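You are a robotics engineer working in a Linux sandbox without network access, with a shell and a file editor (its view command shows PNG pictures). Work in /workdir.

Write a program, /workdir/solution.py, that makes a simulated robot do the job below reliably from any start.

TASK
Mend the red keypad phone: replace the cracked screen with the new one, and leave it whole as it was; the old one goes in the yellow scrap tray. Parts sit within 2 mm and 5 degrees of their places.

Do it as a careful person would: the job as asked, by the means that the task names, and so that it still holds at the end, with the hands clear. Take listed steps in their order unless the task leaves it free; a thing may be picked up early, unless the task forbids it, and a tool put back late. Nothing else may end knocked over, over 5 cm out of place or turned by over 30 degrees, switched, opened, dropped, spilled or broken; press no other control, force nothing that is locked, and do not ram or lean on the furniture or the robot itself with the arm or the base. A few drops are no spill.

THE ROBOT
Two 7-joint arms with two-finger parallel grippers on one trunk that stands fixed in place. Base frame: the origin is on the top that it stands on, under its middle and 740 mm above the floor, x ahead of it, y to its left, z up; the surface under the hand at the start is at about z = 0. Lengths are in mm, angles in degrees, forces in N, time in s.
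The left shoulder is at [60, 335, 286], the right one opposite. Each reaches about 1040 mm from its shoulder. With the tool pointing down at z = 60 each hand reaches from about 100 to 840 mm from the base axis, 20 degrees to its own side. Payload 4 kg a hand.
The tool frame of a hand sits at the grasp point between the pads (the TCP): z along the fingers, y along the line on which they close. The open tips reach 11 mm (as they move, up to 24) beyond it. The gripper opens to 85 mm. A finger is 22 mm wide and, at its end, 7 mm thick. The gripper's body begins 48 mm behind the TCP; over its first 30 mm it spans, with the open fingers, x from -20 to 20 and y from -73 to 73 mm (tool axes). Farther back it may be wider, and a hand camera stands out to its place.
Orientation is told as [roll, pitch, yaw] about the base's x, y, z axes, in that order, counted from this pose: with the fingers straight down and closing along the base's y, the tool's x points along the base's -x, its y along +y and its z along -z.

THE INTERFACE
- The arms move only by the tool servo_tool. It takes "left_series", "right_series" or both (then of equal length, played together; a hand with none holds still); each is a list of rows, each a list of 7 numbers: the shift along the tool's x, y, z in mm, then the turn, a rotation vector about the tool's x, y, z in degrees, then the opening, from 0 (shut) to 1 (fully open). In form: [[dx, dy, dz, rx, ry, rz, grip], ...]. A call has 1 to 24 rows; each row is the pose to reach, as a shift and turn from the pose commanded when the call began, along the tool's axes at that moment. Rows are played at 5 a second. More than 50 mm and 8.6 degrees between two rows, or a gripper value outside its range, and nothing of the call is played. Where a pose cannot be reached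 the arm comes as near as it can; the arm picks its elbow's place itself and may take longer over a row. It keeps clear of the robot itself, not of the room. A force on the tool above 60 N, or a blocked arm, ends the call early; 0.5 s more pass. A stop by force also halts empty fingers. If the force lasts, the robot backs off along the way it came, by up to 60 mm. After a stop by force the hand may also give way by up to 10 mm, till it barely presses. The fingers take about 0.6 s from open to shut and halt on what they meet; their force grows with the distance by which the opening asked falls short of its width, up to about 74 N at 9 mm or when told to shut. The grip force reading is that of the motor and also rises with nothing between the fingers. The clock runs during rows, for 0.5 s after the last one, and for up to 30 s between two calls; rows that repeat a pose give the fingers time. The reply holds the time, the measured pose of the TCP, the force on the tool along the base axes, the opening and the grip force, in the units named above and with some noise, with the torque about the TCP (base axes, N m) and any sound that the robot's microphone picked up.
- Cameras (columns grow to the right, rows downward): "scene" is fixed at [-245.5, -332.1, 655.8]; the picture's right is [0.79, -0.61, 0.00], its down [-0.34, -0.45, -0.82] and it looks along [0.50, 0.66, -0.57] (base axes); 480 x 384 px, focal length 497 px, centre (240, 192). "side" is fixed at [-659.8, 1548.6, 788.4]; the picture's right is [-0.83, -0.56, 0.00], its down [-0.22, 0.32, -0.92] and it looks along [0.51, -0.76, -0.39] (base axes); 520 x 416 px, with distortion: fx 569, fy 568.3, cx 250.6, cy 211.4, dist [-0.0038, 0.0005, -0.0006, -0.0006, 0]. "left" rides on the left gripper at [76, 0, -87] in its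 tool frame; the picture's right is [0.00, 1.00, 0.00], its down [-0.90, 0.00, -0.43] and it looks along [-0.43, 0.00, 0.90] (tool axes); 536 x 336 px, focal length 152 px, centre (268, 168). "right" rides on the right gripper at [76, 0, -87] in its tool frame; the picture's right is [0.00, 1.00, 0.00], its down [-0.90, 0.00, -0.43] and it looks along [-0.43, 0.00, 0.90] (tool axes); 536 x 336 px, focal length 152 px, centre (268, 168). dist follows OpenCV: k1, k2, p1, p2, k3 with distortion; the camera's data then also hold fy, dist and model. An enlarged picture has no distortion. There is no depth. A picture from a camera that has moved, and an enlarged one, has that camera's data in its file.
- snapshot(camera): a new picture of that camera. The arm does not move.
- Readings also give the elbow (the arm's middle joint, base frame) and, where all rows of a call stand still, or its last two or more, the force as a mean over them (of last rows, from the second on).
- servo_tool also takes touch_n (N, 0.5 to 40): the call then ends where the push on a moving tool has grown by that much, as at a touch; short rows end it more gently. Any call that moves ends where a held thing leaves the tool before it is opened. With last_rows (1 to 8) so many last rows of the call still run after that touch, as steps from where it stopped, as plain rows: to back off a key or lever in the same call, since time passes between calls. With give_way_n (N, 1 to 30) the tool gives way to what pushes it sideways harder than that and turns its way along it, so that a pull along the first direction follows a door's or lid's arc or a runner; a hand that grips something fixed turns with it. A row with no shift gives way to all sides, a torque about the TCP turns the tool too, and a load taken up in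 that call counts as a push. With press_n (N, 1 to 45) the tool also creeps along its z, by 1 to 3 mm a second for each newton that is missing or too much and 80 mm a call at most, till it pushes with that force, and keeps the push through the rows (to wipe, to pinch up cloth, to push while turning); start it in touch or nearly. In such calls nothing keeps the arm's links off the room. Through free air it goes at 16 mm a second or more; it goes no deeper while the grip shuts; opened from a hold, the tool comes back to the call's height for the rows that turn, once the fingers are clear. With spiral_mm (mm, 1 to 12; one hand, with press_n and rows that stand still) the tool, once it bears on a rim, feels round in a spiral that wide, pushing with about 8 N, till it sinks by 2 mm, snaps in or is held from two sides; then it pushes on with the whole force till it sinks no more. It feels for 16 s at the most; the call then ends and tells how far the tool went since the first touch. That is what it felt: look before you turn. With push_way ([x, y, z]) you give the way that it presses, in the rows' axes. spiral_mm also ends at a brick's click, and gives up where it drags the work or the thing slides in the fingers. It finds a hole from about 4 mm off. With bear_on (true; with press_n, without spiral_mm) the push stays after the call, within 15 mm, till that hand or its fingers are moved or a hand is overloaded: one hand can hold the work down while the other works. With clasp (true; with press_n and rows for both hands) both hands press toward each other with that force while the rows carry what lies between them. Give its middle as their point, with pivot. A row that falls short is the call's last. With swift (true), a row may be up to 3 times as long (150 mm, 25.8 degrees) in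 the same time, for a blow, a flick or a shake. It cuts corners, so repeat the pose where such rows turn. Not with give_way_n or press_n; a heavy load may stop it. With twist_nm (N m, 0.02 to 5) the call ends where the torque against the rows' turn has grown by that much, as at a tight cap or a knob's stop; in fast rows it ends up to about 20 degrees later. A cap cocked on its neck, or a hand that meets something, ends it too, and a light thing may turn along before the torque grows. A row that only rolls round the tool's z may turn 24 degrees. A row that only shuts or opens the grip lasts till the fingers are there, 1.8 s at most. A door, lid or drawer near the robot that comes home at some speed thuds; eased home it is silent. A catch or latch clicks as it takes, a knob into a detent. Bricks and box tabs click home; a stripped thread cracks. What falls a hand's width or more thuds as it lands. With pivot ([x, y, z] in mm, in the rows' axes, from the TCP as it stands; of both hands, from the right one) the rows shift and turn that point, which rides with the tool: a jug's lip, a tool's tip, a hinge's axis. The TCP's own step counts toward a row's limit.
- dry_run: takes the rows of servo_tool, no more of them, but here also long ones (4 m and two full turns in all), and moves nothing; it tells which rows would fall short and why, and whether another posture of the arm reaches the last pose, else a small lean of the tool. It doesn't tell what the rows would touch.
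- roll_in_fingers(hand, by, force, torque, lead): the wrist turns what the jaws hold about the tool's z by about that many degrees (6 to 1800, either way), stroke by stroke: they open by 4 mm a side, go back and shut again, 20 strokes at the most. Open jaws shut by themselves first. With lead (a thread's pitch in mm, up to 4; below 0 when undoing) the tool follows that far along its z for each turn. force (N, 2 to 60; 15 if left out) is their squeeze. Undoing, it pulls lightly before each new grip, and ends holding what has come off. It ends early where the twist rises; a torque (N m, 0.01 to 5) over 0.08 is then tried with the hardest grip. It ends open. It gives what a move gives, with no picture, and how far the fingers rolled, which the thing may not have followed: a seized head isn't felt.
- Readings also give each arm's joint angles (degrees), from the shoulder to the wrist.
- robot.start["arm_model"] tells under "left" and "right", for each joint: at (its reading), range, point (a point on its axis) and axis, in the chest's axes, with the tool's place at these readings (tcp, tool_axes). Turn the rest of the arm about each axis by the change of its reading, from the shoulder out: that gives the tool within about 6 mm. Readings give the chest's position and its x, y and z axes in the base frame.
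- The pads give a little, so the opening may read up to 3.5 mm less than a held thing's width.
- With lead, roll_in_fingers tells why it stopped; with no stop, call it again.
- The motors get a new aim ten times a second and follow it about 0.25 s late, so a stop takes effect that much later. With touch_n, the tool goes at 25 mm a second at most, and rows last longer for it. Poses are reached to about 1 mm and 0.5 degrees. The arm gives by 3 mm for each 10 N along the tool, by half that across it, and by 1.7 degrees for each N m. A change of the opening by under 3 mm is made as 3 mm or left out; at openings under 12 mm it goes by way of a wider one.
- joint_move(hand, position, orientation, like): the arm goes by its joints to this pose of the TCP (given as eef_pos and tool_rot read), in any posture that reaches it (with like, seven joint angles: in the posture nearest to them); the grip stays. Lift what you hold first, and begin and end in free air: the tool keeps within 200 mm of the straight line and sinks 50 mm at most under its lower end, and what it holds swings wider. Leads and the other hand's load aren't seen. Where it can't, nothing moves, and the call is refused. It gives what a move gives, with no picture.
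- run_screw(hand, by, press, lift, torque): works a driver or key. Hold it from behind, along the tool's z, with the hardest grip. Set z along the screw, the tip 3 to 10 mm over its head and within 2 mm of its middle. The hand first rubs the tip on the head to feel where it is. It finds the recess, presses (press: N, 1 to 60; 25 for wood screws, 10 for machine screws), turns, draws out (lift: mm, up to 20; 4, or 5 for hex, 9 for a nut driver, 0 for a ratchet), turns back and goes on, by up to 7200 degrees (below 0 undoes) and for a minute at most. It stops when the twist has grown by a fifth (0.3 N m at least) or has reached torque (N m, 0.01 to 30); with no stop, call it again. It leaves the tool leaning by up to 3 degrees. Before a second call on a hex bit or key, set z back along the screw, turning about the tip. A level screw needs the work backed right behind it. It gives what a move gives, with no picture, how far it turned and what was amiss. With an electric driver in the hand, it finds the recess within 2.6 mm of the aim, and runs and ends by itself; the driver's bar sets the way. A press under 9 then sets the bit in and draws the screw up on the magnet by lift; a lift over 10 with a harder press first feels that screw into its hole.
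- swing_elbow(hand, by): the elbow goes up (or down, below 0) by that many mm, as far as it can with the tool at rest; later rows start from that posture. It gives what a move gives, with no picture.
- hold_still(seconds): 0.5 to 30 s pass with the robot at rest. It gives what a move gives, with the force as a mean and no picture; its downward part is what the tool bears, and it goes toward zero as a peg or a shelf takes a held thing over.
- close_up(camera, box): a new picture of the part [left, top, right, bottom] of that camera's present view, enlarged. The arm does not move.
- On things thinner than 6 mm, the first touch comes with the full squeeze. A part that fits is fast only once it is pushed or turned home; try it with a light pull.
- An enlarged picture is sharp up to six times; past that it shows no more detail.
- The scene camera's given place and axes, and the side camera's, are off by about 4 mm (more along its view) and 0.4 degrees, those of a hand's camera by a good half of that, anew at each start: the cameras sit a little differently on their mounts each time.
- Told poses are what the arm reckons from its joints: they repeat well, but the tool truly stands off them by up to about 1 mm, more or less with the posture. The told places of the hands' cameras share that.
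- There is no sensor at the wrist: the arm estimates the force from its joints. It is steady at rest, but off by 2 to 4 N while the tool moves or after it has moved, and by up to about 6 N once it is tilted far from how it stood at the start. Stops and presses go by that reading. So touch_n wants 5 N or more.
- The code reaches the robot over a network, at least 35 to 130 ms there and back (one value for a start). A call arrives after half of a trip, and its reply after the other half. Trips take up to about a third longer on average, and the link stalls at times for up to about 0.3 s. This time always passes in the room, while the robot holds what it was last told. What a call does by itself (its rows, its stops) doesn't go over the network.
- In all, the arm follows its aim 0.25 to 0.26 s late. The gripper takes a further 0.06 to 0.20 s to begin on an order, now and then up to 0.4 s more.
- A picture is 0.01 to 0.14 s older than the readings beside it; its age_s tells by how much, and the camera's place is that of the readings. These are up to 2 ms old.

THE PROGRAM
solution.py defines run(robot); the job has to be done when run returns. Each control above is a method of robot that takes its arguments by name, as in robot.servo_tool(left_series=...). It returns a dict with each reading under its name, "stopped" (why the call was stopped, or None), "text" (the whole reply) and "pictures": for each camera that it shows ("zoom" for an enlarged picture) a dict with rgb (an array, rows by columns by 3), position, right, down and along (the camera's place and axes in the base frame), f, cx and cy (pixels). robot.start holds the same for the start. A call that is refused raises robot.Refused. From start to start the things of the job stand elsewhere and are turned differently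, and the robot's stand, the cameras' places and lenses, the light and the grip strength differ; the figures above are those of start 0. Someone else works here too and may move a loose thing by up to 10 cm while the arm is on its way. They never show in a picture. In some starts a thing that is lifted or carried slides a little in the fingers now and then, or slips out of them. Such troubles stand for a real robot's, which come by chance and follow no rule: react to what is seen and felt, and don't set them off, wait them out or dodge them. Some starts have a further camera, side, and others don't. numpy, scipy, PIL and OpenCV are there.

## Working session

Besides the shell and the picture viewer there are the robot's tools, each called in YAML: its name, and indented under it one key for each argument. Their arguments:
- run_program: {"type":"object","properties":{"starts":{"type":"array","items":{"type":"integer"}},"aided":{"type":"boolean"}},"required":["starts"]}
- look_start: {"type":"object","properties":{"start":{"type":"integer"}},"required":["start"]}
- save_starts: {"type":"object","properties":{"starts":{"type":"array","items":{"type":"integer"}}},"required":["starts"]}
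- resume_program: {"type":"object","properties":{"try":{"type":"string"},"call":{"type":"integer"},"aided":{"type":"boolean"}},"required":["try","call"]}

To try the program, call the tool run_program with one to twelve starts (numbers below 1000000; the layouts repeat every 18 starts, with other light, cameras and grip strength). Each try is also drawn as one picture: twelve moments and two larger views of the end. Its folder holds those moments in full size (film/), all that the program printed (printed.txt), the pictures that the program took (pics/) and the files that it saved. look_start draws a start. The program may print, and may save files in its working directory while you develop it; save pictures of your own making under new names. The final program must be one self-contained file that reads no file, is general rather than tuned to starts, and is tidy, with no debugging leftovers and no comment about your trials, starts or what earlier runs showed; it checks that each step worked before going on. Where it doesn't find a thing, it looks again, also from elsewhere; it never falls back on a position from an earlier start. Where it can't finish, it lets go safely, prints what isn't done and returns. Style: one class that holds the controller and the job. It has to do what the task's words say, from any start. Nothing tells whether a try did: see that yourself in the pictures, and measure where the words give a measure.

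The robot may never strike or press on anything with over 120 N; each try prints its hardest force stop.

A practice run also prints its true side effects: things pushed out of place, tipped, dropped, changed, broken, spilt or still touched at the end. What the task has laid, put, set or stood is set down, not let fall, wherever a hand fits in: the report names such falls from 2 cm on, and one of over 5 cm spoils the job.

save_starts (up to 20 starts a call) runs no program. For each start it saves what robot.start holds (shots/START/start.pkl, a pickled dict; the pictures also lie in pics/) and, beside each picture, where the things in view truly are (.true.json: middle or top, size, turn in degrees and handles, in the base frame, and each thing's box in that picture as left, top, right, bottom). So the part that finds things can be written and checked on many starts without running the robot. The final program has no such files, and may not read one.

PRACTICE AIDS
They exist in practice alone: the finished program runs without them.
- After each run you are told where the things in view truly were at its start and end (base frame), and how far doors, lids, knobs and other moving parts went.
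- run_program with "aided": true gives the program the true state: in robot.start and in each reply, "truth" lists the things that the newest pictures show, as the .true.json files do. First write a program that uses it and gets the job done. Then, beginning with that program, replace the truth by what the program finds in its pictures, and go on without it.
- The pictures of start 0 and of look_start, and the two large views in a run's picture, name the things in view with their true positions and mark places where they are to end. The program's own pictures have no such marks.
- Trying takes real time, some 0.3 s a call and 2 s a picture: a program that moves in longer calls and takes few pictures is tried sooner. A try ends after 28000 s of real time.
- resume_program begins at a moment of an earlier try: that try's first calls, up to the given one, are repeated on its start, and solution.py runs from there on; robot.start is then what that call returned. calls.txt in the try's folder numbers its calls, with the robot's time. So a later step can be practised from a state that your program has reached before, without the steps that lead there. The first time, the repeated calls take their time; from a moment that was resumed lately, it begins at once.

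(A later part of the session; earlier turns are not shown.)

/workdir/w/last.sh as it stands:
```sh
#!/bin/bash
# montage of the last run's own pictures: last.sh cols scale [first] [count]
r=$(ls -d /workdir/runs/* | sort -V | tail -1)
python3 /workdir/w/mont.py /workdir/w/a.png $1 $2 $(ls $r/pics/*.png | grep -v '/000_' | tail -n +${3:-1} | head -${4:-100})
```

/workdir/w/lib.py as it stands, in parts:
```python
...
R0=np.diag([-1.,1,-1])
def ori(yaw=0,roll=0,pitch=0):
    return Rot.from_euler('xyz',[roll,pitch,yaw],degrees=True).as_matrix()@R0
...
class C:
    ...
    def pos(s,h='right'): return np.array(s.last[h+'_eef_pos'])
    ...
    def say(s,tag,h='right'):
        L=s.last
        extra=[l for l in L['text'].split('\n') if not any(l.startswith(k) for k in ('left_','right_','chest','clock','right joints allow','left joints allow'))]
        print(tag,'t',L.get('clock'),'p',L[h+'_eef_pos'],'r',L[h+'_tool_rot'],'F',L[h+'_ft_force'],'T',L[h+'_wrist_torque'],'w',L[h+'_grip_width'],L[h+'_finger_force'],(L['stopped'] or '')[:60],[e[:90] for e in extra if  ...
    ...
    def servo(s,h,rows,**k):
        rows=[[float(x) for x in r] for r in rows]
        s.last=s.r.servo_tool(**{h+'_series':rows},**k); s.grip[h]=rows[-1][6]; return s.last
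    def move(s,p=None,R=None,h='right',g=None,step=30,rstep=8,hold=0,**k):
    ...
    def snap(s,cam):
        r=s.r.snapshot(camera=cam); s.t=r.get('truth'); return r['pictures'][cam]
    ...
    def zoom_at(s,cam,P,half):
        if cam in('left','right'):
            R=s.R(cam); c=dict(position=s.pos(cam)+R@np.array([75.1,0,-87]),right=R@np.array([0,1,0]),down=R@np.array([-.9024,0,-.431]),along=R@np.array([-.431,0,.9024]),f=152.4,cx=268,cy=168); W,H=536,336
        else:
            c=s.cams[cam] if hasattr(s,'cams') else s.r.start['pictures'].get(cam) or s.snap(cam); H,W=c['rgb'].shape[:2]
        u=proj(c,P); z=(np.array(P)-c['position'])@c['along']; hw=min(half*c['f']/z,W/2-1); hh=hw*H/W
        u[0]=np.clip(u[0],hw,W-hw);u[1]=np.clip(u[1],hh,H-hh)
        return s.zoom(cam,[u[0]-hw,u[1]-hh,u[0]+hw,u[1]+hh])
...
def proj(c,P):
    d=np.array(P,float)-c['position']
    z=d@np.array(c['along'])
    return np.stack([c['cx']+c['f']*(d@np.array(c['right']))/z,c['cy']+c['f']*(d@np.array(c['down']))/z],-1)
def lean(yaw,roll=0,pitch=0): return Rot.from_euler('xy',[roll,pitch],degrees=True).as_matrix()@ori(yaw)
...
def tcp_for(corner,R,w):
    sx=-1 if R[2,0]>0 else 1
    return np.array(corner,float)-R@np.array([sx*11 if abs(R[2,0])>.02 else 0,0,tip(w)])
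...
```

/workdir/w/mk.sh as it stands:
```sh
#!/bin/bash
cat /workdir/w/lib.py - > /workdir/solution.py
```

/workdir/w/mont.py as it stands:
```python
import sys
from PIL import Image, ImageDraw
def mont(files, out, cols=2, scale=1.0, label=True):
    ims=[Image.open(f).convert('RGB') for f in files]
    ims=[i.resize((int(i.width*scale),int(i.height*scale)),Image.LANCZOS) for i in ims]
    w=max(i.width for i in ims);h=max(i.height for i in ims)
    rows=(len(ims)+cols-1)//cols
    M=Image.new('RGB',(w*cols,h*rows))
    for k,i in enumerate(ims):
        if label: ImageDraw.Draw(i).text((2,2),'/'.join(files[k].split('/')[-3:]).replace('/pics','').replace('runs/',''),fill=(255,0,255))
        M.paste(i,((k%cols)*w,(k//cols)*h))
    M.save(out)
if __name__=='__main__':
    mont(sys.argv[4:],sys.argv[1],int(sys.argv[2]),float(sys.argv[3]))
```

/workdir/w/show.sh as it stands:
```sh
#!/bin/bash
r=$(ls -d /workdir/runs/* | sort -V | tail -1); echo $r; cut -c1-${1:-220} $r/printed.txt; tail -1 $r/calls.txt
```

View /workdir/w/a.png

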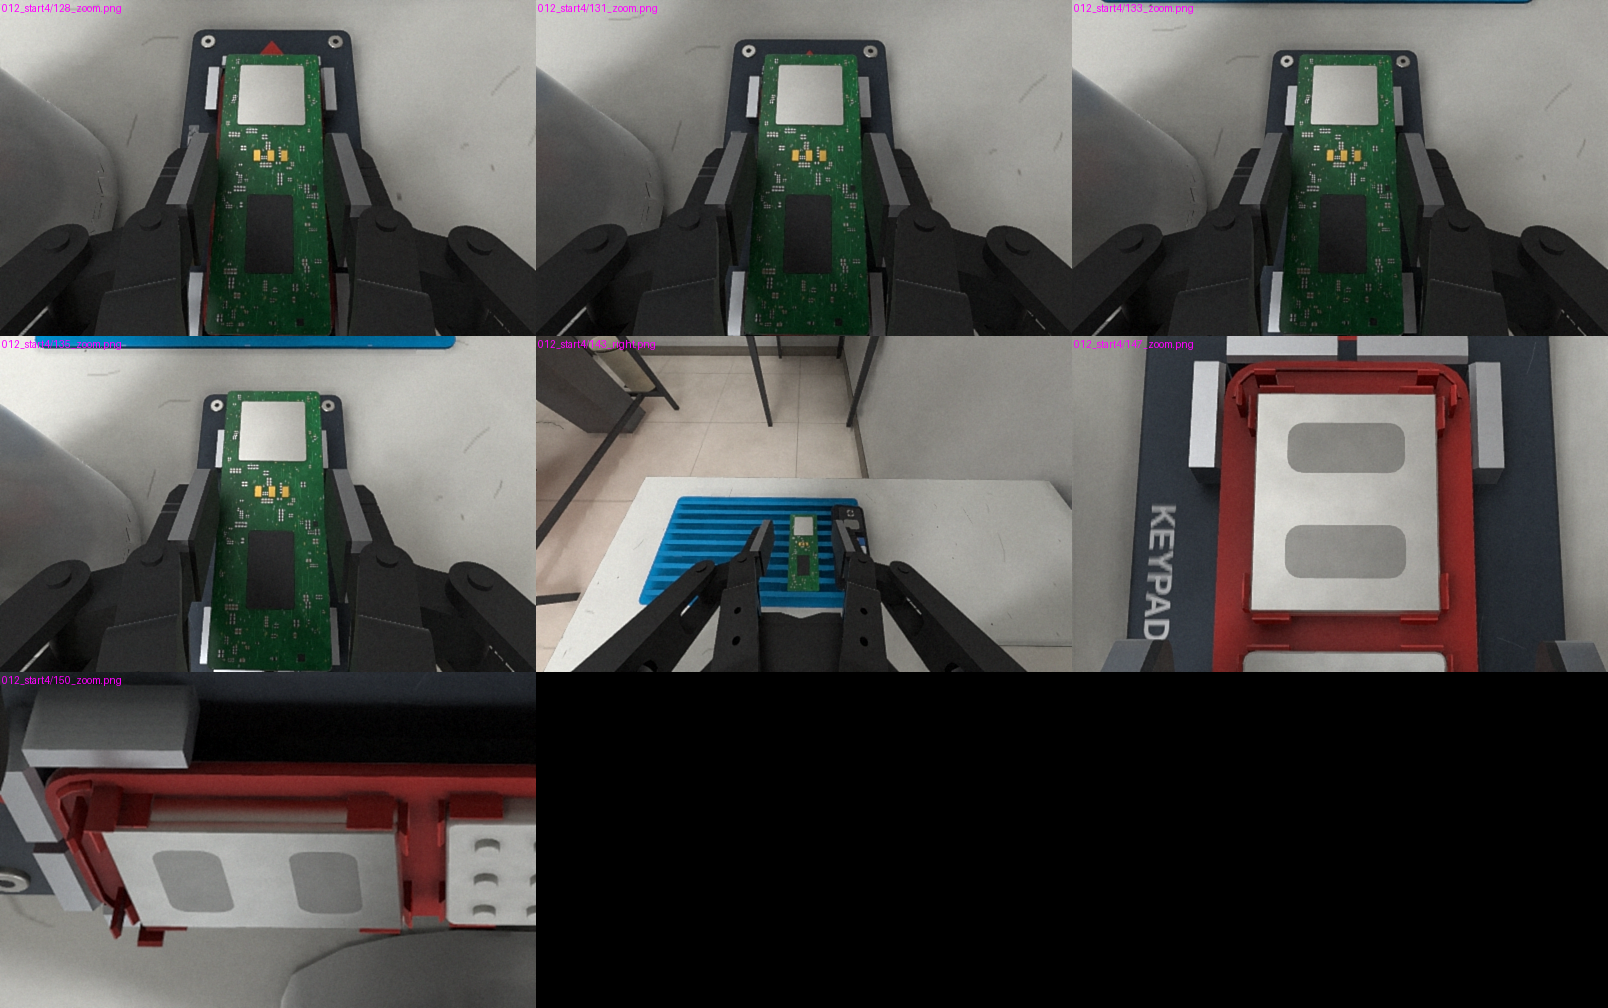

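```bash
cd /workdir; cat > w/kin.py <<'EOF'
import pickle, numpy as np, sys
sys.path.insert(0,'/workdir/w')
from lib import *
from scipy.optimize import least_squares
S=pickle.load(open('/workdir/shots/0/start.pkl','rb'))
def fk(h,q):
    M=S['arm_model'][h]; R=np.eye(3); t=np.zeros(3); pts=[]
    for i in range(7):
        p=np.array(M['point'][i]); a=np.array(M['axis'][i]); a/=np.linalg.norm(a)
        pts.append(R@p+t+[0,0,285.8])
        Ri=Rot.from_rotvec(a*np.radians(q[i]-M['at'][i])).as_matrix()
        t=t+R@(p-Ri@p); R=R@Ri
    return R@np.array(M['tcp'])+t+[0,0,285.8], R@np.array(M['tool_axes']).T, np.array(pts)
def ik(h,p,R,q0,j3=None):
    def f(q):
        P,Q,_=fk(h,q); e=np.r_[P-p,Rot.from_matrix(Q@R.T).as_rotvec(degrees=True)*3]
        return np.r_[e,(q[2]-j3) if j3 is not None else 0]
    r=least_squares(f,q0); return r.x,np.linalg.norm(r.fun)
if __name__=='__main__':
    np.set_printoptions(precision=0,suppress=True,linewidth=150)
    for nm,cn,w in (('cover',[175,340,27],48),('screen',[175,366,17],34),('rest55',[55,540,15],48),('rest250',[250,500,12],34)):
      for th in (45,):
        R=lean(90,-th); p=tcp_for(cn,R,w); print(nm,th,p)
        for j3 in (-60,-40,-20,0,20,40,60):
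            q,e=ik('left',p,R,[-60-j3*0.5,30,j3,130,0,60,-170],j3); print('   ',q,round(e,1),fk('left',q)[2][3])
EOF
python3 w/kin.py
cat > w/rect.py <<'EOF'
import sys,json,numpy as np,cv2
sys.path.insert(0,'/workdir/w')
from lib import proj
def load(f):
    c=json.load(open(f.replace('.png','.json'))); c={k:(np.array(v) if isinstance(v,list) else v) for k,v in c.items()}
    c['rgb']=cv2.imread(f)[:,:,::-1].copy(); return c
def rect(c,x0,x1,y0,y1,z,s,grid=10):
    X,Y=np.meshgrid(np.arange(x0,x1,1/s),np.arange(y1,y0,-1/s)); u=proj(c,np.dstack([X,Y,X*0+z])).astype(np.float32)
    im=cv2.remap(c['rgb'],u[...,0]-.5,u[...,1]-.5,cv2.INTER_CUBIC)
    if grid:
      for x in range(int(np.ceil(x0/grid))*grid,int(x1),grid):
        for y in range(int(np.ceil(y0/grid))*grid,int(y1),grid): cv2.circle(im,(int((x-x0)*s),int((y1-y)*s)),1,(255,0,255),-1)
        cv2.putText(im,str(x),(int((x-x0)*s)-10,10),0,.33,(255,255,0))
      for y in range(int(np.ceil(y0/grid))*grid,int(y1),grid): cv2.putText(im,str(y),(0,int((y1-y)*s)+3),0,.33,(255,255,0))
    return im
if __name__=='__main__':
    a=[float(v) for v in sys.argv[2:8]]
    cv2.imwrite('/workdir/w/a.png',rect(load(sys.argv[1]),*a,int(sys.argv[8]) if len(sys.argv)>8 else 10)[:,:,::-1])
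EOF
python3 w/rect.py runs/012_start4/pics/143_right.png -60 480 440 720 11 2.4 20
```

```text
cover 45 [175. 347.  50.]
    [-104.   68.  -60.  140.   39.   44. -262.] 0.0 [-45. 705. 446.]
    [ -93.   55.  -40.  140.   15.   34. -230.] 0.0 [ 35. 672. 530.]
    [ -79.   48.  -20.  141.  -11.   34. -199.] 0.0 [113. 637. 569.]
    [ -64.   45.    0.  141.  -29.   39. -175.] 0.0 [185. 603. 581.]
    [ -50.   47.   20.  142.  -41.   47. -158.] 0.0 [255. 568. 573.]
    [ -36.   52.   40.  142.  -48.   59. -144.] 0.0 [328. 530. 541.]
    [ -24.   63.   60.  143.  -52.   74. -130.] 0.0 [402. 489. 472.]
screen 45 [175. 375.  41.]
    [-107.   70.  -60.  135.   39.   49. -258.] 0.0 [-62. 704. 435.]
    [ -95.   57.  -40.  136.   17.   39. -229.] 0.0 [ 20. 677. 521.]
    [ -82.   49.  -20.  136.   -7.   38. -201.] 0.0 [101. 646. 561.]
    [ -67.   47.    0.  137.  -25.   42. -178.] 0.0 [176. 614. 574.]
    [ -52.   48.   20.  137.  -38.   50. -160.] 0.0 [250. 581. 565.]
    [ -38.   54.   40.  138.  -46.   61. -145.] 0.0 [325. 545. 532.]
    [ -26.   65.   60.  138.  -51.   76. -131.] 0.0 [401. 505. 460.]
rest55 45 [ 55. 547.  38.]
    [-126.   72.  -60.  107.   40.   83. -229.] 0.0 [-183.  645.  423.]
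    [-117.   60.  -40.  108.   27.   73. -212.] 0.0 [-108.  651.  499.]
    [-104.   53.  -20.  108.   14.   67. -195.] 0.0 [-29. 655. 539.]
    [ -91.   51.   -0.  109.    1.   65. -180.] 0.0 [ 50. 656. 551.]
    [ -77.   52.   20.  109.  -12.   67. -164.] 0.0 [128. 657. 542.]
    [ -65.   57.   40.  110.  -25.   72. -148.] 0.0 [207. 655. 509.]
    [ -54.   68.   60.  110.  -36.   82. -132.] 0.0 [284. 652. 440.]
rest250 45 [250. 509.  36.]
    [-100.   72.  -60.  106.   30.   68. -244.] 0.0 [-17. 721. 420.]
    [ -90.   60.  -40.  107.   11.   62. -224.] 0.0 [ 51. 694. 497.]
    [ -78.   54.  -20.  107.   -5.   61. -206.] 0.0 [125. 662. 536.]
    [ -65.   51.    0.  108.  -20.   64. -190.] 0.0 [196. 629. 549.]
    [ -51.   53.   20.  108.  -32.   71. -176.] 0.0 [266. 595. 540.]
    [ -38.   58.   40.  109.  -42.   80. -163.] 0.0 [337. 559. 506.]
    [ -28.   68.   60.  109.  -51.   94. -150.] 0.0 [403. 522. 437.]
```

View /workdir/w/a.png

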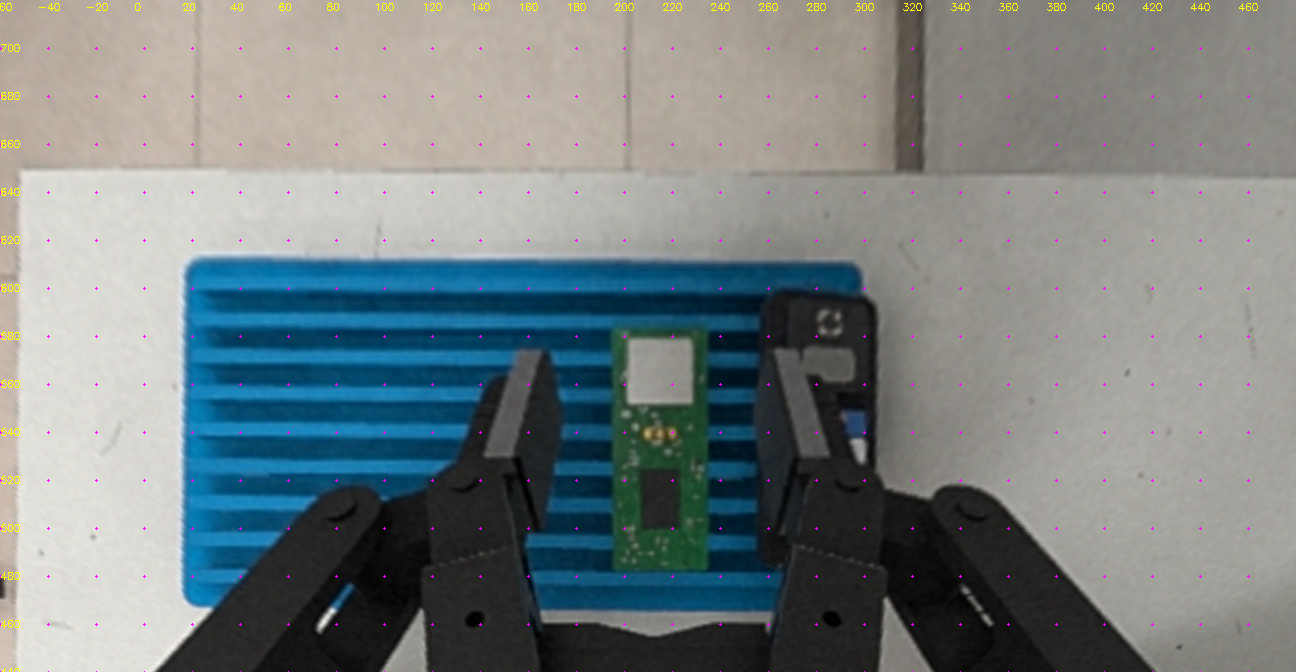

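```bash
cd /workdir; w/mk.sh <<'EOF'
def run(robot):
    c=C(robot); h='left'
    R=lean(90,-50)
    c.move([400,620,300],ori(0),h)
    c.move([250,560,200],lean(70,-30),h,g=0.7); c.say('a',h); print(c.last['left_joint angles'])
    c.move([200,480,100],R,h); c.say('b',h); print(c.last['left_joint angles'])
    c.move([175,350,80],R,h); c.say('c',h); print(c.last['left_joint angles'])
    c.snap('left'); c.zoom_at('left',[175,340,20],130)
    for i in range(2): c.last=robot.hold_still(seconds=1); c.say('hold',h)
    for d in ([.3,0,0],[0,.3,0],[0,0,.3]):
      for sg in (1,-1):
        out=[]
        for i in range(8):
            c.servo(h,[list(c.R(h).T@np.array(d)*sg)+[0,0,0,.7]]); out.append(list(c.pos(h))+c.last['left_tool_rot'])
        print(d,sg); print(np.array(out).T)
    for q in ([55,550,80],[250,510,80],[175,350,80]):
        if q[0]==175: c.move([200,480,80],R,h)
        if q[0]==55: c.move([175,550,80],R,h)
        c.move(q,R,h); c.say('q',h); print(c.last['left_joint angles'])
EOF
```

```text
(no output)
```

run_program:
  starts: [2]
  aided: true

```text
start 2: the program ran to its end; ended at 57 s after 61 calls; force stops 0; side effects: none; picture: runs/013_start2/film.png
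truly, at the start (base frame, mm): new screen middle [213.0, 168.0, 13.0], turned -90.0 degrees; inner frame middle [175.0, 340.0, 24.0], turned -90.0 degrees; red battery cover middle [175.0, 340.0, 24.0], turned -90.0 degrees; yellow scrap tray top [80.0, 155.0, 4.0], turned -90.0 degrees; keypad phone leaflet middle [472.0, 265.0, 133.0], turned -95.0 degrees; screen rest middle [208.0, 168.0, 6.0], turned -90.0 degrees; ribbed rest middle [155.0, 540.0, 6.0], turned -90.0 degrees; yellow scrap tray middle [80.0, 155.0, 13.0], turned -90.0 degrees
truly, at the end (base frame, mm): new screen middle [213.0, 168.0, 13.0], turned -90.0 degrees; inner frame middle [175.0, 340.0, 24.0], turned -90.0 degrees; red battery cover middle [175.0, 340.0, 24.0], turned -90.0 degrees; yellow scrap tray top [80.0, 155.0, 4.0], turned -90.0 degrees; screen rest middle [208.0, 168.0, 6.0], turned -90.0 degrees; ribbed rest middle [155.0, 540.0, 6.0], turned -90.0 degrees; yellow scrap tray middle [80.0, 155.0, 13.0], turned -90.0 degrees; keypad phone leaflet middle [472.0, 265.0, 133.0], turned -95.0 degrees
2 1.744e+02
  1.749e+02]
 [3.502e+02 3.502e+02 3.502e+02 3.517e+02 3.516e+02 3.516e+02 3.516e+02
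  3.526e+02]
 [8.060e+01 8.060e+01 8.060e+01 8.050e+01 8.040e+01 8.050e+01 8.050e+01
  8.050e+01]
 [2.000e-01 2.000e-01 2.000e-01 2.000e-01 2.000e-01 2.000e-01 2.000e-01
  2.000e-01]
 [4.990e+01 4.990e+01 4.990e+01 4.990e+01 4.990e+01 4.990e+01 4.990e+01
  4.990e+01]
 [9.010e+01 9.010e+01 9.010e+01 9.010e+01 9.010e+01 9.010e+01 9.010e+01
  9.010e+01]]
[0, 0.3, 0] -1
[[1.749e+02 1.744e+02 1.744e+02 1.744e+02 1.744e+02 1.746e+02 1.747e+02
  1.747e+02]
 [3.526e+02 3.517e+02 3.517e+02 3.517e+02 3.517e+02 3.503e+02 3.504e+02
  3.503e+02]
 [8.040e+01 8.030e+01 8.030e+01 8.030e+01 8.030e+01 8.050e+01 8.050e+01
  8.050e+01]
 [2.000e-01 2.000e-01 2.000e-01 2.000e-01 2.000e-01 2.000e-01 2.000e-01
  2.000e-01]
 [4.990e+01 4.980e+01 4.990e+01 4.990e+01 4.990e+01 4.990e+01 4.990e+01
  4.990e+01]
 [9.010e+01 9.010e+01 9.010e+01 9.010e+01 9.010e+01 9.010e+01 9.010e+01
  9.010e+01]]
[0, 0, 0.3] 1
[[1.747e+02 1.748e+02 1.748e+02 1.748e+02 1.748e+02 1.748e+02 1.748e+02
  1.748e+02]
 [3.503e+02 3.502e+02 3.502e+02 3.502e+02 3.502e+02 3.502e+02 3.502e+02
  3.502e+02]
 [8.050e+01 8.170e+01 8.170e+01 8.170e+01 8.170e+01 8.240e+01 8.230e+01
  8.230e+01]
 [2.000e-01 2.000e-01 2.000e-01 2.000e-01 2.000e-01 2.000e-01 2.000e-01
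  2.000e-01]
 [4.990e+01 4.990e+01 4.990e+01 4.990e+01 4.990e+01 4.990e+01 4.990e+01
  4.990e+01]
 [9.010e+01 9.010e+01 9.010e+01 9.010e+01 9.010e+01 9.010e+01 9.010e+01
  9.010e+01]]
[0, 0, 0.3] -1
[[1.748e+02 1.748e+02 1.748e+02 1.749e+02 1.749e+02 1.749e+02 1.749e+02
  1.747e+02]
 [3.502e+02 3.502e+02 3.502e+02 3.505e+02 3.504e+02 3.504e+02 3.504e+02
  3.503e+02]
 [8.230e+01 8.230e+01 8.230e+01 8.140e+01 8.140e+01 8.140e+01 8.140e+01
  8.040e+01]
 [2.000e-01 2.000e-01 2.000e-01 2.000e-01 2.000e-01 2.000e-01 2.000e-01
  2.000e-01]
 [4.990e+01 4.990e+01 4.990e+01 4.990e+01 4.990e+01 4.990e+01 4.990e+01
  4.990e+01]
 [9.010e+01 9.010e+01 9.010e+01 9.010e+01 9.010e+01 9.010e+01 9.010e+01
  9.010e+01]]
q t 51.7 p [55.9, 548.8, 79.5] r [-0.4, 50.2, 89.6] F [-1.0, 1.1, 1.8] T [-0.03, -0.14, 0.05] w 59.2 0.1  []
[-58.1, 61.3, 53.1, 106.1, -26.5, 85.8, -140.2]
q t 54.5 p [249.1, 512.1, 79.8] r [-0.1, 50.2, 90.2] F [-1.3, -0.2, 1.2] T [-0.02, -0.22, 0.15] w 59.2 0.0  []
[-36.1, 58.9, 48.0, 105.3, -40.8, 93.0, -160.5]
q t 57.3 p [174.3, 349.6, 80.5] r [0.2, 49.8, 90.0] F [-0.6, 3.1, 1.9] T [-0.18, -0.1, 0.02] w 59.2 0.0  []
[-31.7, 52.9, 48.9, 139.4, -42.1, 70.2, -144.0]
```

```bash
cd /workdir; w/last.sh 2 1.3; w/show.sh | head -32
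```

```text
/workdir/runs/013_start2
a t 4.4 p [250.2, 559.5, 200.4] r [-10.9, 28.0, 67.5] F [-0.5, -1.1, 0.4] T [0.05, -0.09, 0.1] w 59.2 0.0  []
[-26.5, 34.2, 56.3, 104.2, -29.9, 89.4, -155.3]
b t 6.0 p [200.0, 480.6, 99.6] r [-0.3, 50.0, 89.7] F [-1.9, 1.1, 2.5] T [0.06, -0.31, 0.23] w 59.2 0.0  []
[-37.1, 54.6, 51.0, 114.9, -35.8, 88.3, -154.0]
c t 7.7 p [174.7, 349.7, 80.6] r [0.2, 49.8, 90.1] F [-2.6, 0.5, 1.3] T [-0.08, -0.28, 0.31] w 59.2 0.1  []
[-31.5, 53.0, 49.1, 139.3, -42.2, 70.5, -144.0]
hold t 9.4 p [174.8, 350.0, 80.6] r [0.2, 49.9, 90.1] F [-2.6, 0.4, 1.2] T [-0.08, -0.28, 0.3] w 59.2 0.0  []
hold t 10.9 p [174.8, 350.0, 80.6] r [0.2, 49.9, 90.1] F [-2.5, 0.4, 1.4] T [-0.06, -0.27, 0.29] w 59.2 0.1  []
[0.3, 0, 0] 1
[[1.748e+02 1.748e+02 1.748e+02 1.759e+02 1.759e+02 1.759e+02 1.767e+02
  1.770e+02]
 [3.500e+02 3.500e+02 3.500e+02 3.505e+02 3.505e+02 3.505e+02 3.495e+02
  3.500e+02]
 [8.060e+01 8.060e+01 8.060e+01 8.070e+01 8.070e+01 8.070e+01 8.060e+01
  8.070e+01]
 [2.000e-01 2.000e-01 2.000e-01 2.000e-01 2.000e-01 2.000e-01 2.000e-01
  2.000e-01]
 [4.990e+01 4.990e+01 4.990e+01 4.990e+01 4.990e+01 4.990e+01 4.990e+01
  4.990e+01]
 [9.010e+01 9.010e+01 9.010e+01 9.010e+01 9.010e+01 9.010e+01 9.010e+01
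  9.010e+01]]
[0.3, 0, 0] -1
[[1.770e+02 1.770e+02 1.763e+02 1.763e+02 1.756e+02 1.756e+02 1.747e+02
  1.747e+02]
 [3.500e+02 3.500e+02 3.508e+02 3.507e+02 3.496e+02 3.496e+02 3.503e+02
  3.502e+02]
 [8.070e+01 8.070e+01 8.080e+01 8.070e+01 8.060e+01 8.060e+01 8.060e+01
  8.060e+01]
 [2.000e-01 2.000e-01 2.000e-01 2.000e-01 2.000e-01 2.000e-01 2.000e-01
  2.000e-01]
 [4.990e+01 4.990e+01 4.980e+01 4.990e+01 4.980e+01 4.990e+01 4.980e+01
```

View /workdir/w/a.png

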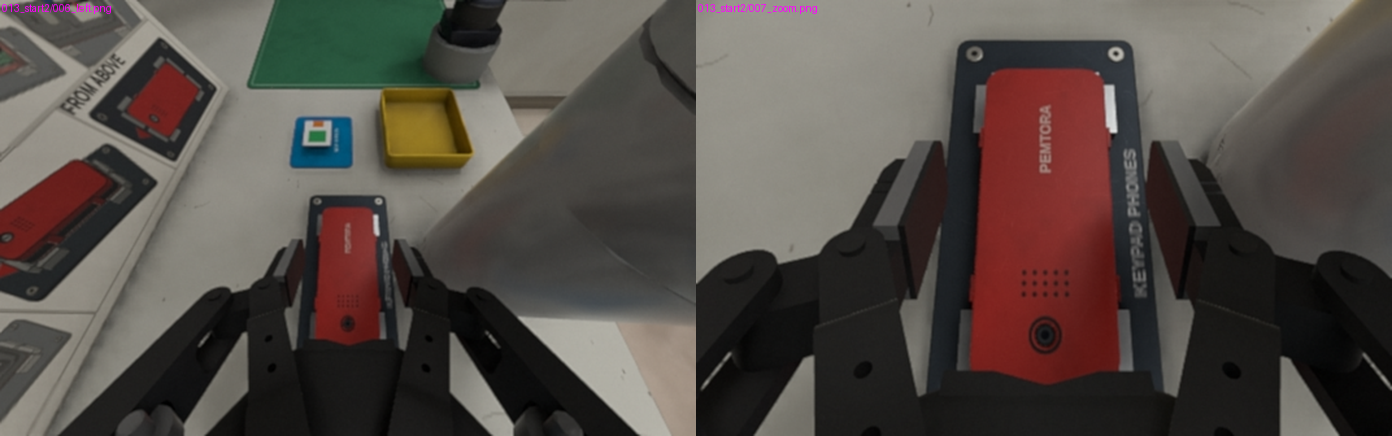

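```bash
cd /workdir; w/mk.sh <<'EOF'
np.set_printoptions(precision=2,suppress=True,linewidth=200)
def run(robot):
    c=C(robot); h='left'
    cmd=[c.pos(h),c.R(h)]
    def go(poses,**k):
        rows=[list(cmd[1].T@(np.array(p)-cmd[0]))+list(Rot.from_matrix(cmd[1].T@R).as_rotvec(degrees=True))+[.7] for p,R in poses]
        c.servo(h,rows,**k); cmd[:]=np.array(poses[-1][0],float),poses[-1][1]
    def line(p,R,n):
        rv=Rot.from_matrix(R@cmd[1].T).as_rotvec()
        return [(cmd[0]+(np.array(p)-cmd[0])*(i+1)/n,Rot.from_rotvec(rv*(i+1)/n).as_matrix()@cmd[1]) for i in range(n)]
    def err(): return np.r_[c.pos(h)-cmd[0],Rot.from_matrix(c.R(h)@cmd[1].T).as_rotvec(degrees=True)]
    R=lean(90,-50)
    go(line([400,620,300],ori(0),8)); go(line([250,560,200],lean(70,-30),12)); go(line([200,480,100],R,8)); go(line([175,370,90],R,8)); print(err())
    rng=np.random.default_rng(0)
    Z=np.array([0,0,1.])
    for name in ('direct','slowdown','jump3','dither','hold'):
        E=[]
        for i in range(8):
            p=np.array([175,370,70])+rng.uniform(-4,4,3)
            go(line(p+[0,0,12]+rng.uniform(-4,4,3),R,2))
            if name=='direct': go(line(p,R,2))
            if name=='slowdown': go([(p+Z*k,R) for k in (8,6,4,3,2,1,.5,0)])
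            if name=='jump3': go([(p+Z*k,R) for k in (6,3,3,3,0)])
            if name=='dither': go([(p+np.array(k),R) for k in ([2,2,2],[-2,-2,-2],[1.5,-1.5,1.5],[-1,1,-1],[0,0,0])])
            if name=='hold': go(line(p,R,2)+[(p,R)]*10)
            E.append(err())
        E=np.array(E); print(name,E.mean(0),E.std(0))
    p=np.array([175,370,70.])
    for i in range(6):
        go([(p+Z*k,R) for k in (6,6,3,0)]); print('rep',err())
EOF
```

```text
(no output)
```

run_program:
  starts: [2,5]

```text
start 2: the program ran to its end; ended at 130 s after 90 calls; force stops 0; side effects: none; picture: runs/014_start2/film.png
truly, at the start (base frame, mm): new screen middle [213.0, 168.0, 13.0], turned -90.0 degrees; inner frame middle [175.0, 340.0, 24.0], turned -90.0 degrees; red battery cover middle [175.0, 340.0, 24.0], turned -90.0 degrees; yellow scrap tray top [80.0, 155.0, 4.0], turned -90.0 degrees; keypad phone leaflet middle [472.0, 265.0, 133.0], turned -95.0 degrees; screen rest middle [208.0, 168.0, 6.0], turned -90.0 degrees; ribbed rest middle [155.0, 540.0, 6.0], turned -90.0 degrees; yellow scrap tray middle [80.0, 155.0, 13.0], turned -90.0 degrees
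truly, at the end (base frame, mm): new screen middle [213.0, 168.0, 13.0], turned -90.0 degrees; inner frame middle [175.0, 340.0, 24.0], turned -90.0 degrees; red battery cover middle [175.0, 340.0, 24.0], turned -90.0 degrees; yellow scrap tray top [80.0, 155.0, 4.0], turned -90.0 degrees; ribbed rest middle [155.0, 540.0, 6.0], turned -90.0 degrees; screen rest middle [208.0, 168.0, 6.0], turned -90.0 degrees; yellow scrap tray middle [80.0, 155.0, 13.0], turned -90.0 degrees; keypad phone leaflet middle [472.0, 265.0, 133.0], turned -95.0 degrees
[-0.3  -0.4   0.1  -0.   -0.06  0.08]
direct [-0.17  0.02  0.27 -0.05  0.01 -0.01] [0.32 0.2  0.39 0.05 0.02 0.03]
slowdown [-0.27 -0.08  0.54 -0.    0.   -0.  ] [0.18 0.32 0.38 0.   0.   0.  ]
jump3 [-0.36 -0.01  0.46 -0.    0.   -0.  ] [0.2  0.25 0.36 0.   0.   0.  ]
dither [-0.54  0.05  0.36 -0.    0.   -0.  ] [0.36 0.42 0.28 0.   0.   0.  ]
hold [-0.61 -0.36  0.45 -0.    0.   -0.  ] [0.27 0.2  0.12 0.   0.   0.  ]
rep [-0.6  -0.4   0.8  -0.   -0.06 -0.02]
rep [-0.6 -0.5  0.3 -0.   0.  -0. ]
rep [-0.8 -0.4  0.8 -0.   0.  -0. ]
rep [-0.8 -0.4  0.7 -0.   0.  -0. ]
rep [-0.8 -0.4  1.1 -0.   0.  -0. ]
rep [-0.8 -0.5  1.2 -0.   0.  -0. ]

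start 5: the program ran to its end; ended at 135 s after 90 calls; force stops 0; side effects: none; picture: runs/014_start5/film.png
truly, at the start (base frame, mm): new screen middle [267.0, 202.0, 13.0], turned -111.0 degrees; inner frame middle [175.0, 340.0, 24.0], turned -90.0 degrees; red battery cover middle [175.0, 340.0, 24.0], turned -90.0 degrees; yellow scrap tray top [80.0, 155.0, 4.0], turned -90.0 degrees; keypad phone leaflet middle [461.0, 362.0, 133.0], turned -100.0 degrees; screen rest middle [262.0, 204.0, 6.0], turned -111.0 degrees; ribbed rest middle [155.0, 540.0, 6.0], turned -90.0 degrees; yellow scrap tray middle [80.0, 155.0, 13.0], turned -90.0 degrees
truly, at the end (base frame, mm): new screen middle [267.0, 202.0, 13.0], turned -111.0 degrees; inner frame middle [175.0, 340.0, 24.0], turned -90.0 degrees; red battery cover middle [175.0, 340.0, 24.0], turned -90.0 degrees; yellow scrap tray top [80.0, 155.0, 4.0], turned -90.0 degrees; ribbed rest middle [155.0, 540.0, 6.0], turned -90.0 degrees; screen rest middle [262.0, 204.0, 6.0], turned -111.0 degrees; yellow scrap tray middle [80.0, 155.0, 13.0], turned -90.0 degrees; keypad phone leaflet middle [461.0, 362.0, 133.0], turned -100.0 degrees
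[-0.1  -0.3  -0.4   0.1  -0.19  0.13]
direct [-0.23 -0.01 -0.1  -0.   -0.14  0.08] [0.32 0.1  0.41 0.   0.02 0.04]
slowdown [-0.11 -0.2   0.02 -0.   -0.13  0.05] [0.24 0.35 0.39 0.   0.   0.  ]
jump3 [-0.36 -0.01 -0.22  0.01 -0.14  0.06] [0.19 0.23 0.24 0.03 0.02 0.03]
dither [-0.59 -0.07 -0.41  0.04 -0.13  0.05] [0.34 0.23 0.27 0.05 0.   0.  ]
hold [-0.68 -0.33 -0.19  0.1  -0.13  0.05] [0.12 0.22 0.25 0.   0.   0.  ]
rep [ 0.2  -0.4   0.1  -0.   -0.13  0.05]
rep [-0.7   0.    0.   -0.   -0.13  0.05]
rep [-0.7  -0.3  -0.1  -0.   -0.13  0.05]
rep [-0.5  -0.3  -0.3  -0.   -0.13  0.05]
rep [-0.4  -0.3   0.1  -0.   -0.13  0.05]
rep [-0.5  -0.5   0.3  -0.   -0.13  0.05]
```

```bash
cd /workdir; cat >> w/lib.py <<'EOF'
np.set_printoptions(precision=2,suppress=True,linewidth=200)
Z=np.array([0,0,1.])
class A:
    def __init__(s,c,h): s.c=c; s.h=h; s.sync()
    def sync(s): s.p=s.c.pos(s.h); s.R=s.c.R(s.h)
    def say(s,t): s.c.say(t,s.h)
    @property
    def pos(s): return s.c.pos(s.h)
    @property
    def F(s): return np.array(s.c.last[s.h+'_ft_force'])
    @property
    def w(s): return s.c.last[s.h+'_grip_width']
    def go(s,poses,w=None,free=True,**k):
        g=s.c.grip[s.h] if w is None else w/85
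        while poses:
            part,poses=poses[:24],poses[24:]
            rows=[list(s.R.T@(np.array(p)-s.p))+list(Rot.from_matrix(s.R.T@R).as_rotvec(degrees=True))+[max(g,0)] for p,R in part]
            r=s.c.servo(s.h,rows,**k); s.p,s.R=np.array(part[-1][0],float),part[-1][1]
            if r['stopped'] or 'out of reach' in r['text']:
                if 'out of reach' in r['text'] or 'changed by' not in r['stopped']: s.say('!!')
                s.sync(); return False
        if free:
            s.p=s.p+.4*(s.pos-s.p); s.R=Rot.from_rotvec(.4*Rot.from_matrix(s.c.R(s.h)@s.R.T).as_rotvec()).as_matrix()@s.R
        return True
    def path(s,pts,step=30):
        out=[];p0,R0=s.p,s.R
        for q in pts:
            p,R=(np.array(q[0],float),q[1]) if isinstance(q,tuple) else (np.array(q,float),R0)
            rv=Rot.from_matrix(R@R0.T).as_rotvec()
            n=max(1,int(np.ceil(max(np.linalg.norm(p-p0)/step,np.degrees(np.linalg.norm(rv))/8))))
            out+=[(p0+(p-p0)*(i+1)/n,Rot.from_rotvec(rv*(i+1)/n).as_matrix()@R0) for i in range(n)]; p0,R0=p,R
        return out
    def move(s,*pts,step=30,**k): return s.go(s.path(pts,step),**k)
    def settle(s,p,R,tol=.35,n=4,hop=3):
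        p=np.array(p,float)
        for i in range(n):
            if np.abs(s.pos-p).max()<=tol: return
            s.go([(p+Z*hop,R),(p+Z*hop,R),(p,R)])
    def grip(s,w,n=1): s.go([(s.p,s.R)]*n,w=w,free=False)
    def touch(s,d,f=6,step=2):
        return not s.move(s.p+np.array(d,float),step=step,touch_n=f,free=False)
def tr(c,*names):
    T=c.t or []
    for t in T:
        if any(n in t['name'] for n in names): print('    ',t['name'],t['centre'],t['yaw'],t['tilt'],t['foot_top_z'])
EOF
w/mk.sh <<'EOF'
def run(robot):
    c=C(robot); L=A(c,'left'); R=lean(90,-50)
    L.move(([400,620,300],ori(0)),([250,560,200],lean(70,-30)),([200,480,100],R),[175,370,90],w=56)
    def pull(name,y,z,w,px,py,pz,op=8):
        p=tcp_for([175,y,z],R,w)
        L.move((p+Z*20,R),w=w+op); L.settle(p+Z*20,R)
        L.move(p+Z*3,step=8); L.move(p); L.settle(p,R); L.say(name+' at')
        L.grip(w-11); L.say('grip')
        F0=L.F; z0=L.pos[2]; Fs=[]
        for i in range(12):
            L.move(L.p+Z*1.5,free=False); Fs.append((L.F-F0)[2])
            if 'heard' in c.last['text']: L.say('heard')
            if L.pos[2]>z0+2: break
        print('   pull',np.array(Fs)); L.sync()
        L.move(p+Z*25,step=8); L.say('up'); c.zoom_at('left',[175,y,z+25],90); tr(c,name)
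        q=tcp_for([px,py,pz],R,w)
        L.move([175,q[1],p[2]+25],[q[0],q[1],p[2]+25],q+Z*6,step=20); L.touch(-Z*10); L.say('set')
        L.grip(w+8); L.move(L.p+Z*40); c.zoom_at('left',[px,py,pz],90); tr(c,name)
        L.move([175,q[1],L.p[2]],[175,400,80])
    pull('cover',340,27,48,55,540,21)
    pull('frame',335,19.5,48,125,535,13.5)
    pull('board',340,19.5,39,190,547,9)
    pull('plate',366,20.2,34,250,577,11)
    pull('cracked',366,17.5,34,250,502,11.5)
    L.move([175,380,80]); c.zoom_at('left',[175,360,17],50)
EOF
```

```text
(no output)
```

run_program:
  starts: [2]
  aided: true

```text
start 2: the program ran to its end; ended at 117 s after 98 calls; force stops 0; side effects: none; picture: runs/015_start2/film.png
truly, at the start (base frame, mm): new screen middle [213.0, 168.0, 13.0], turned -90.0 degrees; inner frame middle [175.0, 340.0, 24.0], turned -90.0 degrees; red battery cover middle [175.0, 340.0, 24.0], turned -90.0 degrees; yellow scrap tray top [80.0, 155.0, 4.0], turned -90.0 degrees; keypad phone leaflet middle [472.0, 265.0, 133.0], turned -95.0 degrees; screen rest middle [208.0, 168.0, 6.0], turned -90.0 degrees; ribbed rest middle [155.0, 540.0, 6.0], turned -90.0 degrees; yellow scrap tray middle [80.0, 155.0, 13.0], turned -90.0 degrees
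truly, at the end (base frame, mm): key mat middle [175.0, 315.0, 19.0], turned -90.0 degrees; new screen middle [213.0, 168.0, 13.0], turned -90.0 degrees; backing plate middle [250.0, 502.0, 15.0], turned -90.0 degrees; keypad battery middle [124.0, 519.0, 23.0], turned -90.0 degrees; red faceplate middle [175.0, 340.0, 19.0], turned -90.0 degrees; keypad board middle [190.0, 548.0, 12.0], turned -90.0 degrees; inner frame middle [124.0, 538.0, 18.0], turned -90.0 degrees; red battery cover middle [56.0, 541.0, 19.0], turned -90.0 degrees; yellow scrap tray top [80.0, 155.0, 4.0], turned -90.0 degrees; ribbed rest middle [155.0, 540.0, 6.0], turned -90.0 degrees; screen rest middle [208.0, 168.0, 6.0], turned -90.0 degrees; yellow scrap tray middle [80.0, 155.0, 13.0], turned -90.0 degrees; keypad phone leaflet middle [472.0, 265.0, 133.0], turned -95.0 degrees
.0, 50.0, 89.7] F [-2.2, 1.4, 2.7] T [0.12, -0.36, 0.17] w 48.1 73.2  ['heard: pop']
   pull [ -7.7 -12.8 -18.2   2.1]
up t 41.2 p [174.9, 344.3, 66.9] r [0.0, 50.0, 89.7] F [-0.8, 1.3, -2.1] T [-0.41, -0.21, 0.03] w 48.1 73.8  []
     inner frame [175.0, 339.0, 49.0] -90.0 0 [42.0, 57.0]
set t 46.8 p [124.5, 543.2, 36.0] r [0.0, 50.0, 89.7] F [-1.0, 0.1, 3.1] T [0.16, -0.04, 0.05] w 48.1 74.1 stopped in row 5 (left hand): the force on the tool changed  []
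     inner frame [124.0, 538.0, 18.0] -90.0 0 [11.0, 25.0]
board at t 58.2 p [175.1, 350.6, 42.7] r [0.0, 50.0, 90.1] F [-1.2, 1.2, 2.5] T [0.13, -0.27, 0.17] w 46.8 0.1  []
grip t 59.4 p [175.2, 350.6, 42.8] r [-0.1, 50.0, 90.1] F [-1.7, 0.9, 2.6] T [0.07, -0.34, 0.3] w 38.9 72.3  []
heard t 61.6 p [175.4, 350.0, 47.2] r [0.0, 50.1, 90.1] F [-3.2, -1.1, 1.3] T [0.06, -0.43, 0.37] w 38.9 71.5  ['heard: pop']
   pull [ -3.9 -12.   -1.3]
up t 62.8 p [174.1, 350.6, 67.8] r [0.0, 50.0, 90.1] F [-2.3, 0.9, 1.1] T [-0.1, -0.31, 0.11] w 38.9 72.2  []
     keypad board [174.0, 340.0, 48.0] -90.0 0 [46.0, 49.0]
set t 67.9 p [189.8, 558.2, 32.2] r [0.0, 50.1, 90.1] F [-2.5, 0.8, 1.3] T [-0.16, -0.31, 0.24] w 38.9 71.5 stopped in row 5 (left hand): the force on the tool changed  []
     keypad board [190.0, 548.0, 12.0] -90.0 0 [11.0, 14.0]
plate at t 80.8 p [175.0, 376.9, 43.6] r [0.0, 50.0, 90.1] F [-0.2, 1.0, 0.7] T [-0.15, -0.11, -0.06] w 42.5 0.1  []
grip t 82.0 p [174.7, 376.9, 44.7] r [0.0, 50.2, 90.1] F [-1.1, 1.8, 4.2] T [-0.18, -0.1, -0.04] w 23.6 1.1  []
   pull [-2.6 -3.9 -4.2]
up t 85.4 p [174.5, 376.9, 68.3] r [0.0, 50.0, 90.1] F [0.0, 1.9, 1.3] T [-0.24, -0.08, -0.13] w 23.6 0.0  []
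     backing plate [175.0, 366.0, 21.0] -90.0 0 [20.0, 21.0]
     red faceplate [175.0, 340.0, 19.0] -90.0 0 [14.0, 23.0]
set t 91.0 p [251.1, 587.9, 30.8] r [0.0, 50.0, 90.0] F [-2.8, 0.6, 1.5] T [-0.11, -0.37, 0.36] w 23.6 0.0  []
cracked at t 102.9 p [175.1, 377.0, 41.0] r [0.1, 50.0, 90.0] F [-3.1, 2.2, 3.7] T [-0.02, -0.29, 0.28] w 42.5 0.0  []
grip t 104.1 p [175.1, 377.0, 41.0] r [0.1, 50.0, 90.0] F [-3.1, 2.2, 3.7] T [-0.02, -0.29, 0.28] w 34.0 68.1  []
   pull [-1.5 -2.4]
up t 106.8 p [174.8, 376.8, 65.8] r [0.1, 49.9, 90.0] F [-1.9, 1.4, -1.8] T [-0.39, -0.21, 0.2] w 34.0 68.7  []
     cracked screen [175.0, 366.0, 43.0] -90.0 0 [41.0, 45.0]
set t 111.6 p [250.3, 513.2, 35.5] r [0.1, 50.0, 90.0] F [-2.3, 1.4, 2.1] T [-0.09, -0.25, 0.25] w 34.0 68.5 stopped in row 5 (left hand): the force on the tool changed  []
```

```bash
cd /workdir; w/last.sh 4 0.75; w/show.sh | sed 's/ T \[[^]]*\]//'
```

```text
/workdir/runs/015_start2
cover at t 13.4 p [175.3, 349.4, 49.1] r [0.3, 50.0, 90.2] F [-1.4, 0.5, 2.9] w 56.3 0.0  []
grip t 14.6 p [175.3, 349.5, 49.2] r [0.3, 49.9, 90.3] F [-0.8, 0.5, 3.1] w 48.1 69.7  []
heard t 16.3 p [175.0, 349.1, 52.4] r [0.3, 50.0, 90.3] F [-1.2, 2.5, 1.3] w 48.1 70.3  ['heard: pop']
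   pull [-3.9 -1.8]
up t 17.4 p [175.0, 349.2, 73.9] r [0.3, 49.9, 90.2] F [-0.3, 0.4, 0.8] w 48.1 70.0  []
     red battery cover [175.0, 340.0, 49.0] -90.0 0 [42.0, 57.0]
set t 23.5 p [55.6, 551.0, 43.6] r [0.1, 50.0, 89.7] F [0.2, 0.7, 2.5] w 48.1 70.2 stopped in row 5 (left hand): the force on the tool changed  []
     red battery cover [56.0, 541.0, 19.0] -90.0 0 [11.0, 26.0]
frame at t 34.3 p [175.3, 344.6, 41.4] r [0.0, 50.0, 89.7] F [-2.3, -0.3, 0.6] w 56.9 0.2  []
grip t 35.5 p [175.2, 344.8, 41.4] r [0.0, 50.0, 89.7] F [-2.5, 0.1, 0.6] w 48.1 74.1  []
heard t 39.3 p [175.1, 345.6, 46.8] r [0.0, 50.0, 89.7] F [-2.2, 1.4, 2.7] w 48.1 73.2  ['heard: pop']
   pull [ -7.7 -12.8 -18.2   2.1]
up t 41.2 p [174.9, 344.3, 66.9] r [0.0, 50.0, 89.7] F [-0.8, 1.3, -2.1] w 48.1 73.8  []
     inner frame [175.0, 339.0, 49.0] -90.0 0 [42.0, 57.0]
set t 46.8 p [124.5, 543.2, 36.0] r [0.0, 50.0, 89.7] F [-1.0, 0.1, 3.1] w 48.1 74.1 stopped in row 5 (left hand): the force on the tool changed  []
     inner frame [124.0, 538.0, 18.0] -90.0 0 [11.0, 25.0]
board at t 58.2 p [175.1, 350.6, 42.7] r [0.0, 50.0, 90.1] F [-1.2, 1.2, 2.5] w 46.8 0.1  []
grip t 59.4 p [175.2, 350.6, 42.8] r [-0.1, 50.0, 90.1] F [-1.7, 0.9, 2.6] w 38.9 72.3  []
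heard t 61.6 p [175.4, 350.0, 47.2] r [0.0, 50.1, 90.1] F [-3.2, -1.1, 1.3] w 38.9 71.5  ['heard: pop']
   pull [ -3.9 -12.   -1.3]
up t 62.8 p [174.1, 350.6, 67.8] r [0.0, 50.0, 90.1] F [-2.3, 0.9, 1.1] w 38.9 72.2  []
     keypad board [174.0, 340.0, 48.0] -90.0 0 [46.0, 49.0]
set t 67.9 p [189.8, 558.2, 32.2] r [0.0, 50.1, 90.1] F [-2.5, 0.8, 1.3] w 38.9 71.5 stopped in row 5 (left hand): the force on the tool changed  []
     keypad board [190.0, 548.0, 12.0] -90.0 0 [11.0, 14.0]
plate at t 80.8 p [175.0, 376.9, 43.6] r [0.0, 50.0, 90.1] F [-0.2, 1.0, 0.7] w 42.5 0.1  []
grip t 82.0 p [174.7, 376.9, 44.7] r [0.0, 50.2, 90.1] F [-1.1, 1.8, 4.2] w 23.6 1.1  []
   pull [-2.6 -3.9 -4.2]
up t 85.4 p [174.5, 376.9, 68.3] r [0.0, 50.0, 90.1] F [0.0, 1.9, 1.3] w 23.6 0.0  []
     backing plate [175.0, 366.0, 21.0] -90.0 0 [20.0, 21.0]
     red faceplate [175.0, 340.0, 19.0] -90.0 0 [14.0, 23.0]
set t 91.0 p [251.1, 587.9, 30.8] r [0.0, 50.0, 90.0] F [-2.8, 0.6, 1.5] w 23.6 0.0  []
cracked at t 102.9 p [175.1, 377.0, 41.0] r [0.1, 50.0, 90.0] F [-3.1, 2.2, 3.7] w 42.5 0.0  []
grip t 104.1 p [175.1, 377.0, 41.0] r [0.1, 50.0, 90.0] F [-3.1, 2.2, 3.7] w 34.0 68.1  []
   pull [-1.5 -2.4]
up t 106.8 p [174.8, 376.8, 65.8] r [0.1, 49.9, 90.0] F [-1.9, 1.4, -1.8] w 34.0 68.7  []
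     cracked screen [175.0, 366.0, 43.0] -90.0 0 [41.0, 45.0]
set t 111.6 p [250.3, 513.2, 35.5] r [0.1, 50.0, 90.0] F [-2.3, 1.4, 2.1] w 34.0 68.5 stopped in row 5 (left hand): the force on the tool changed  []
98 116.5 s close_up
```

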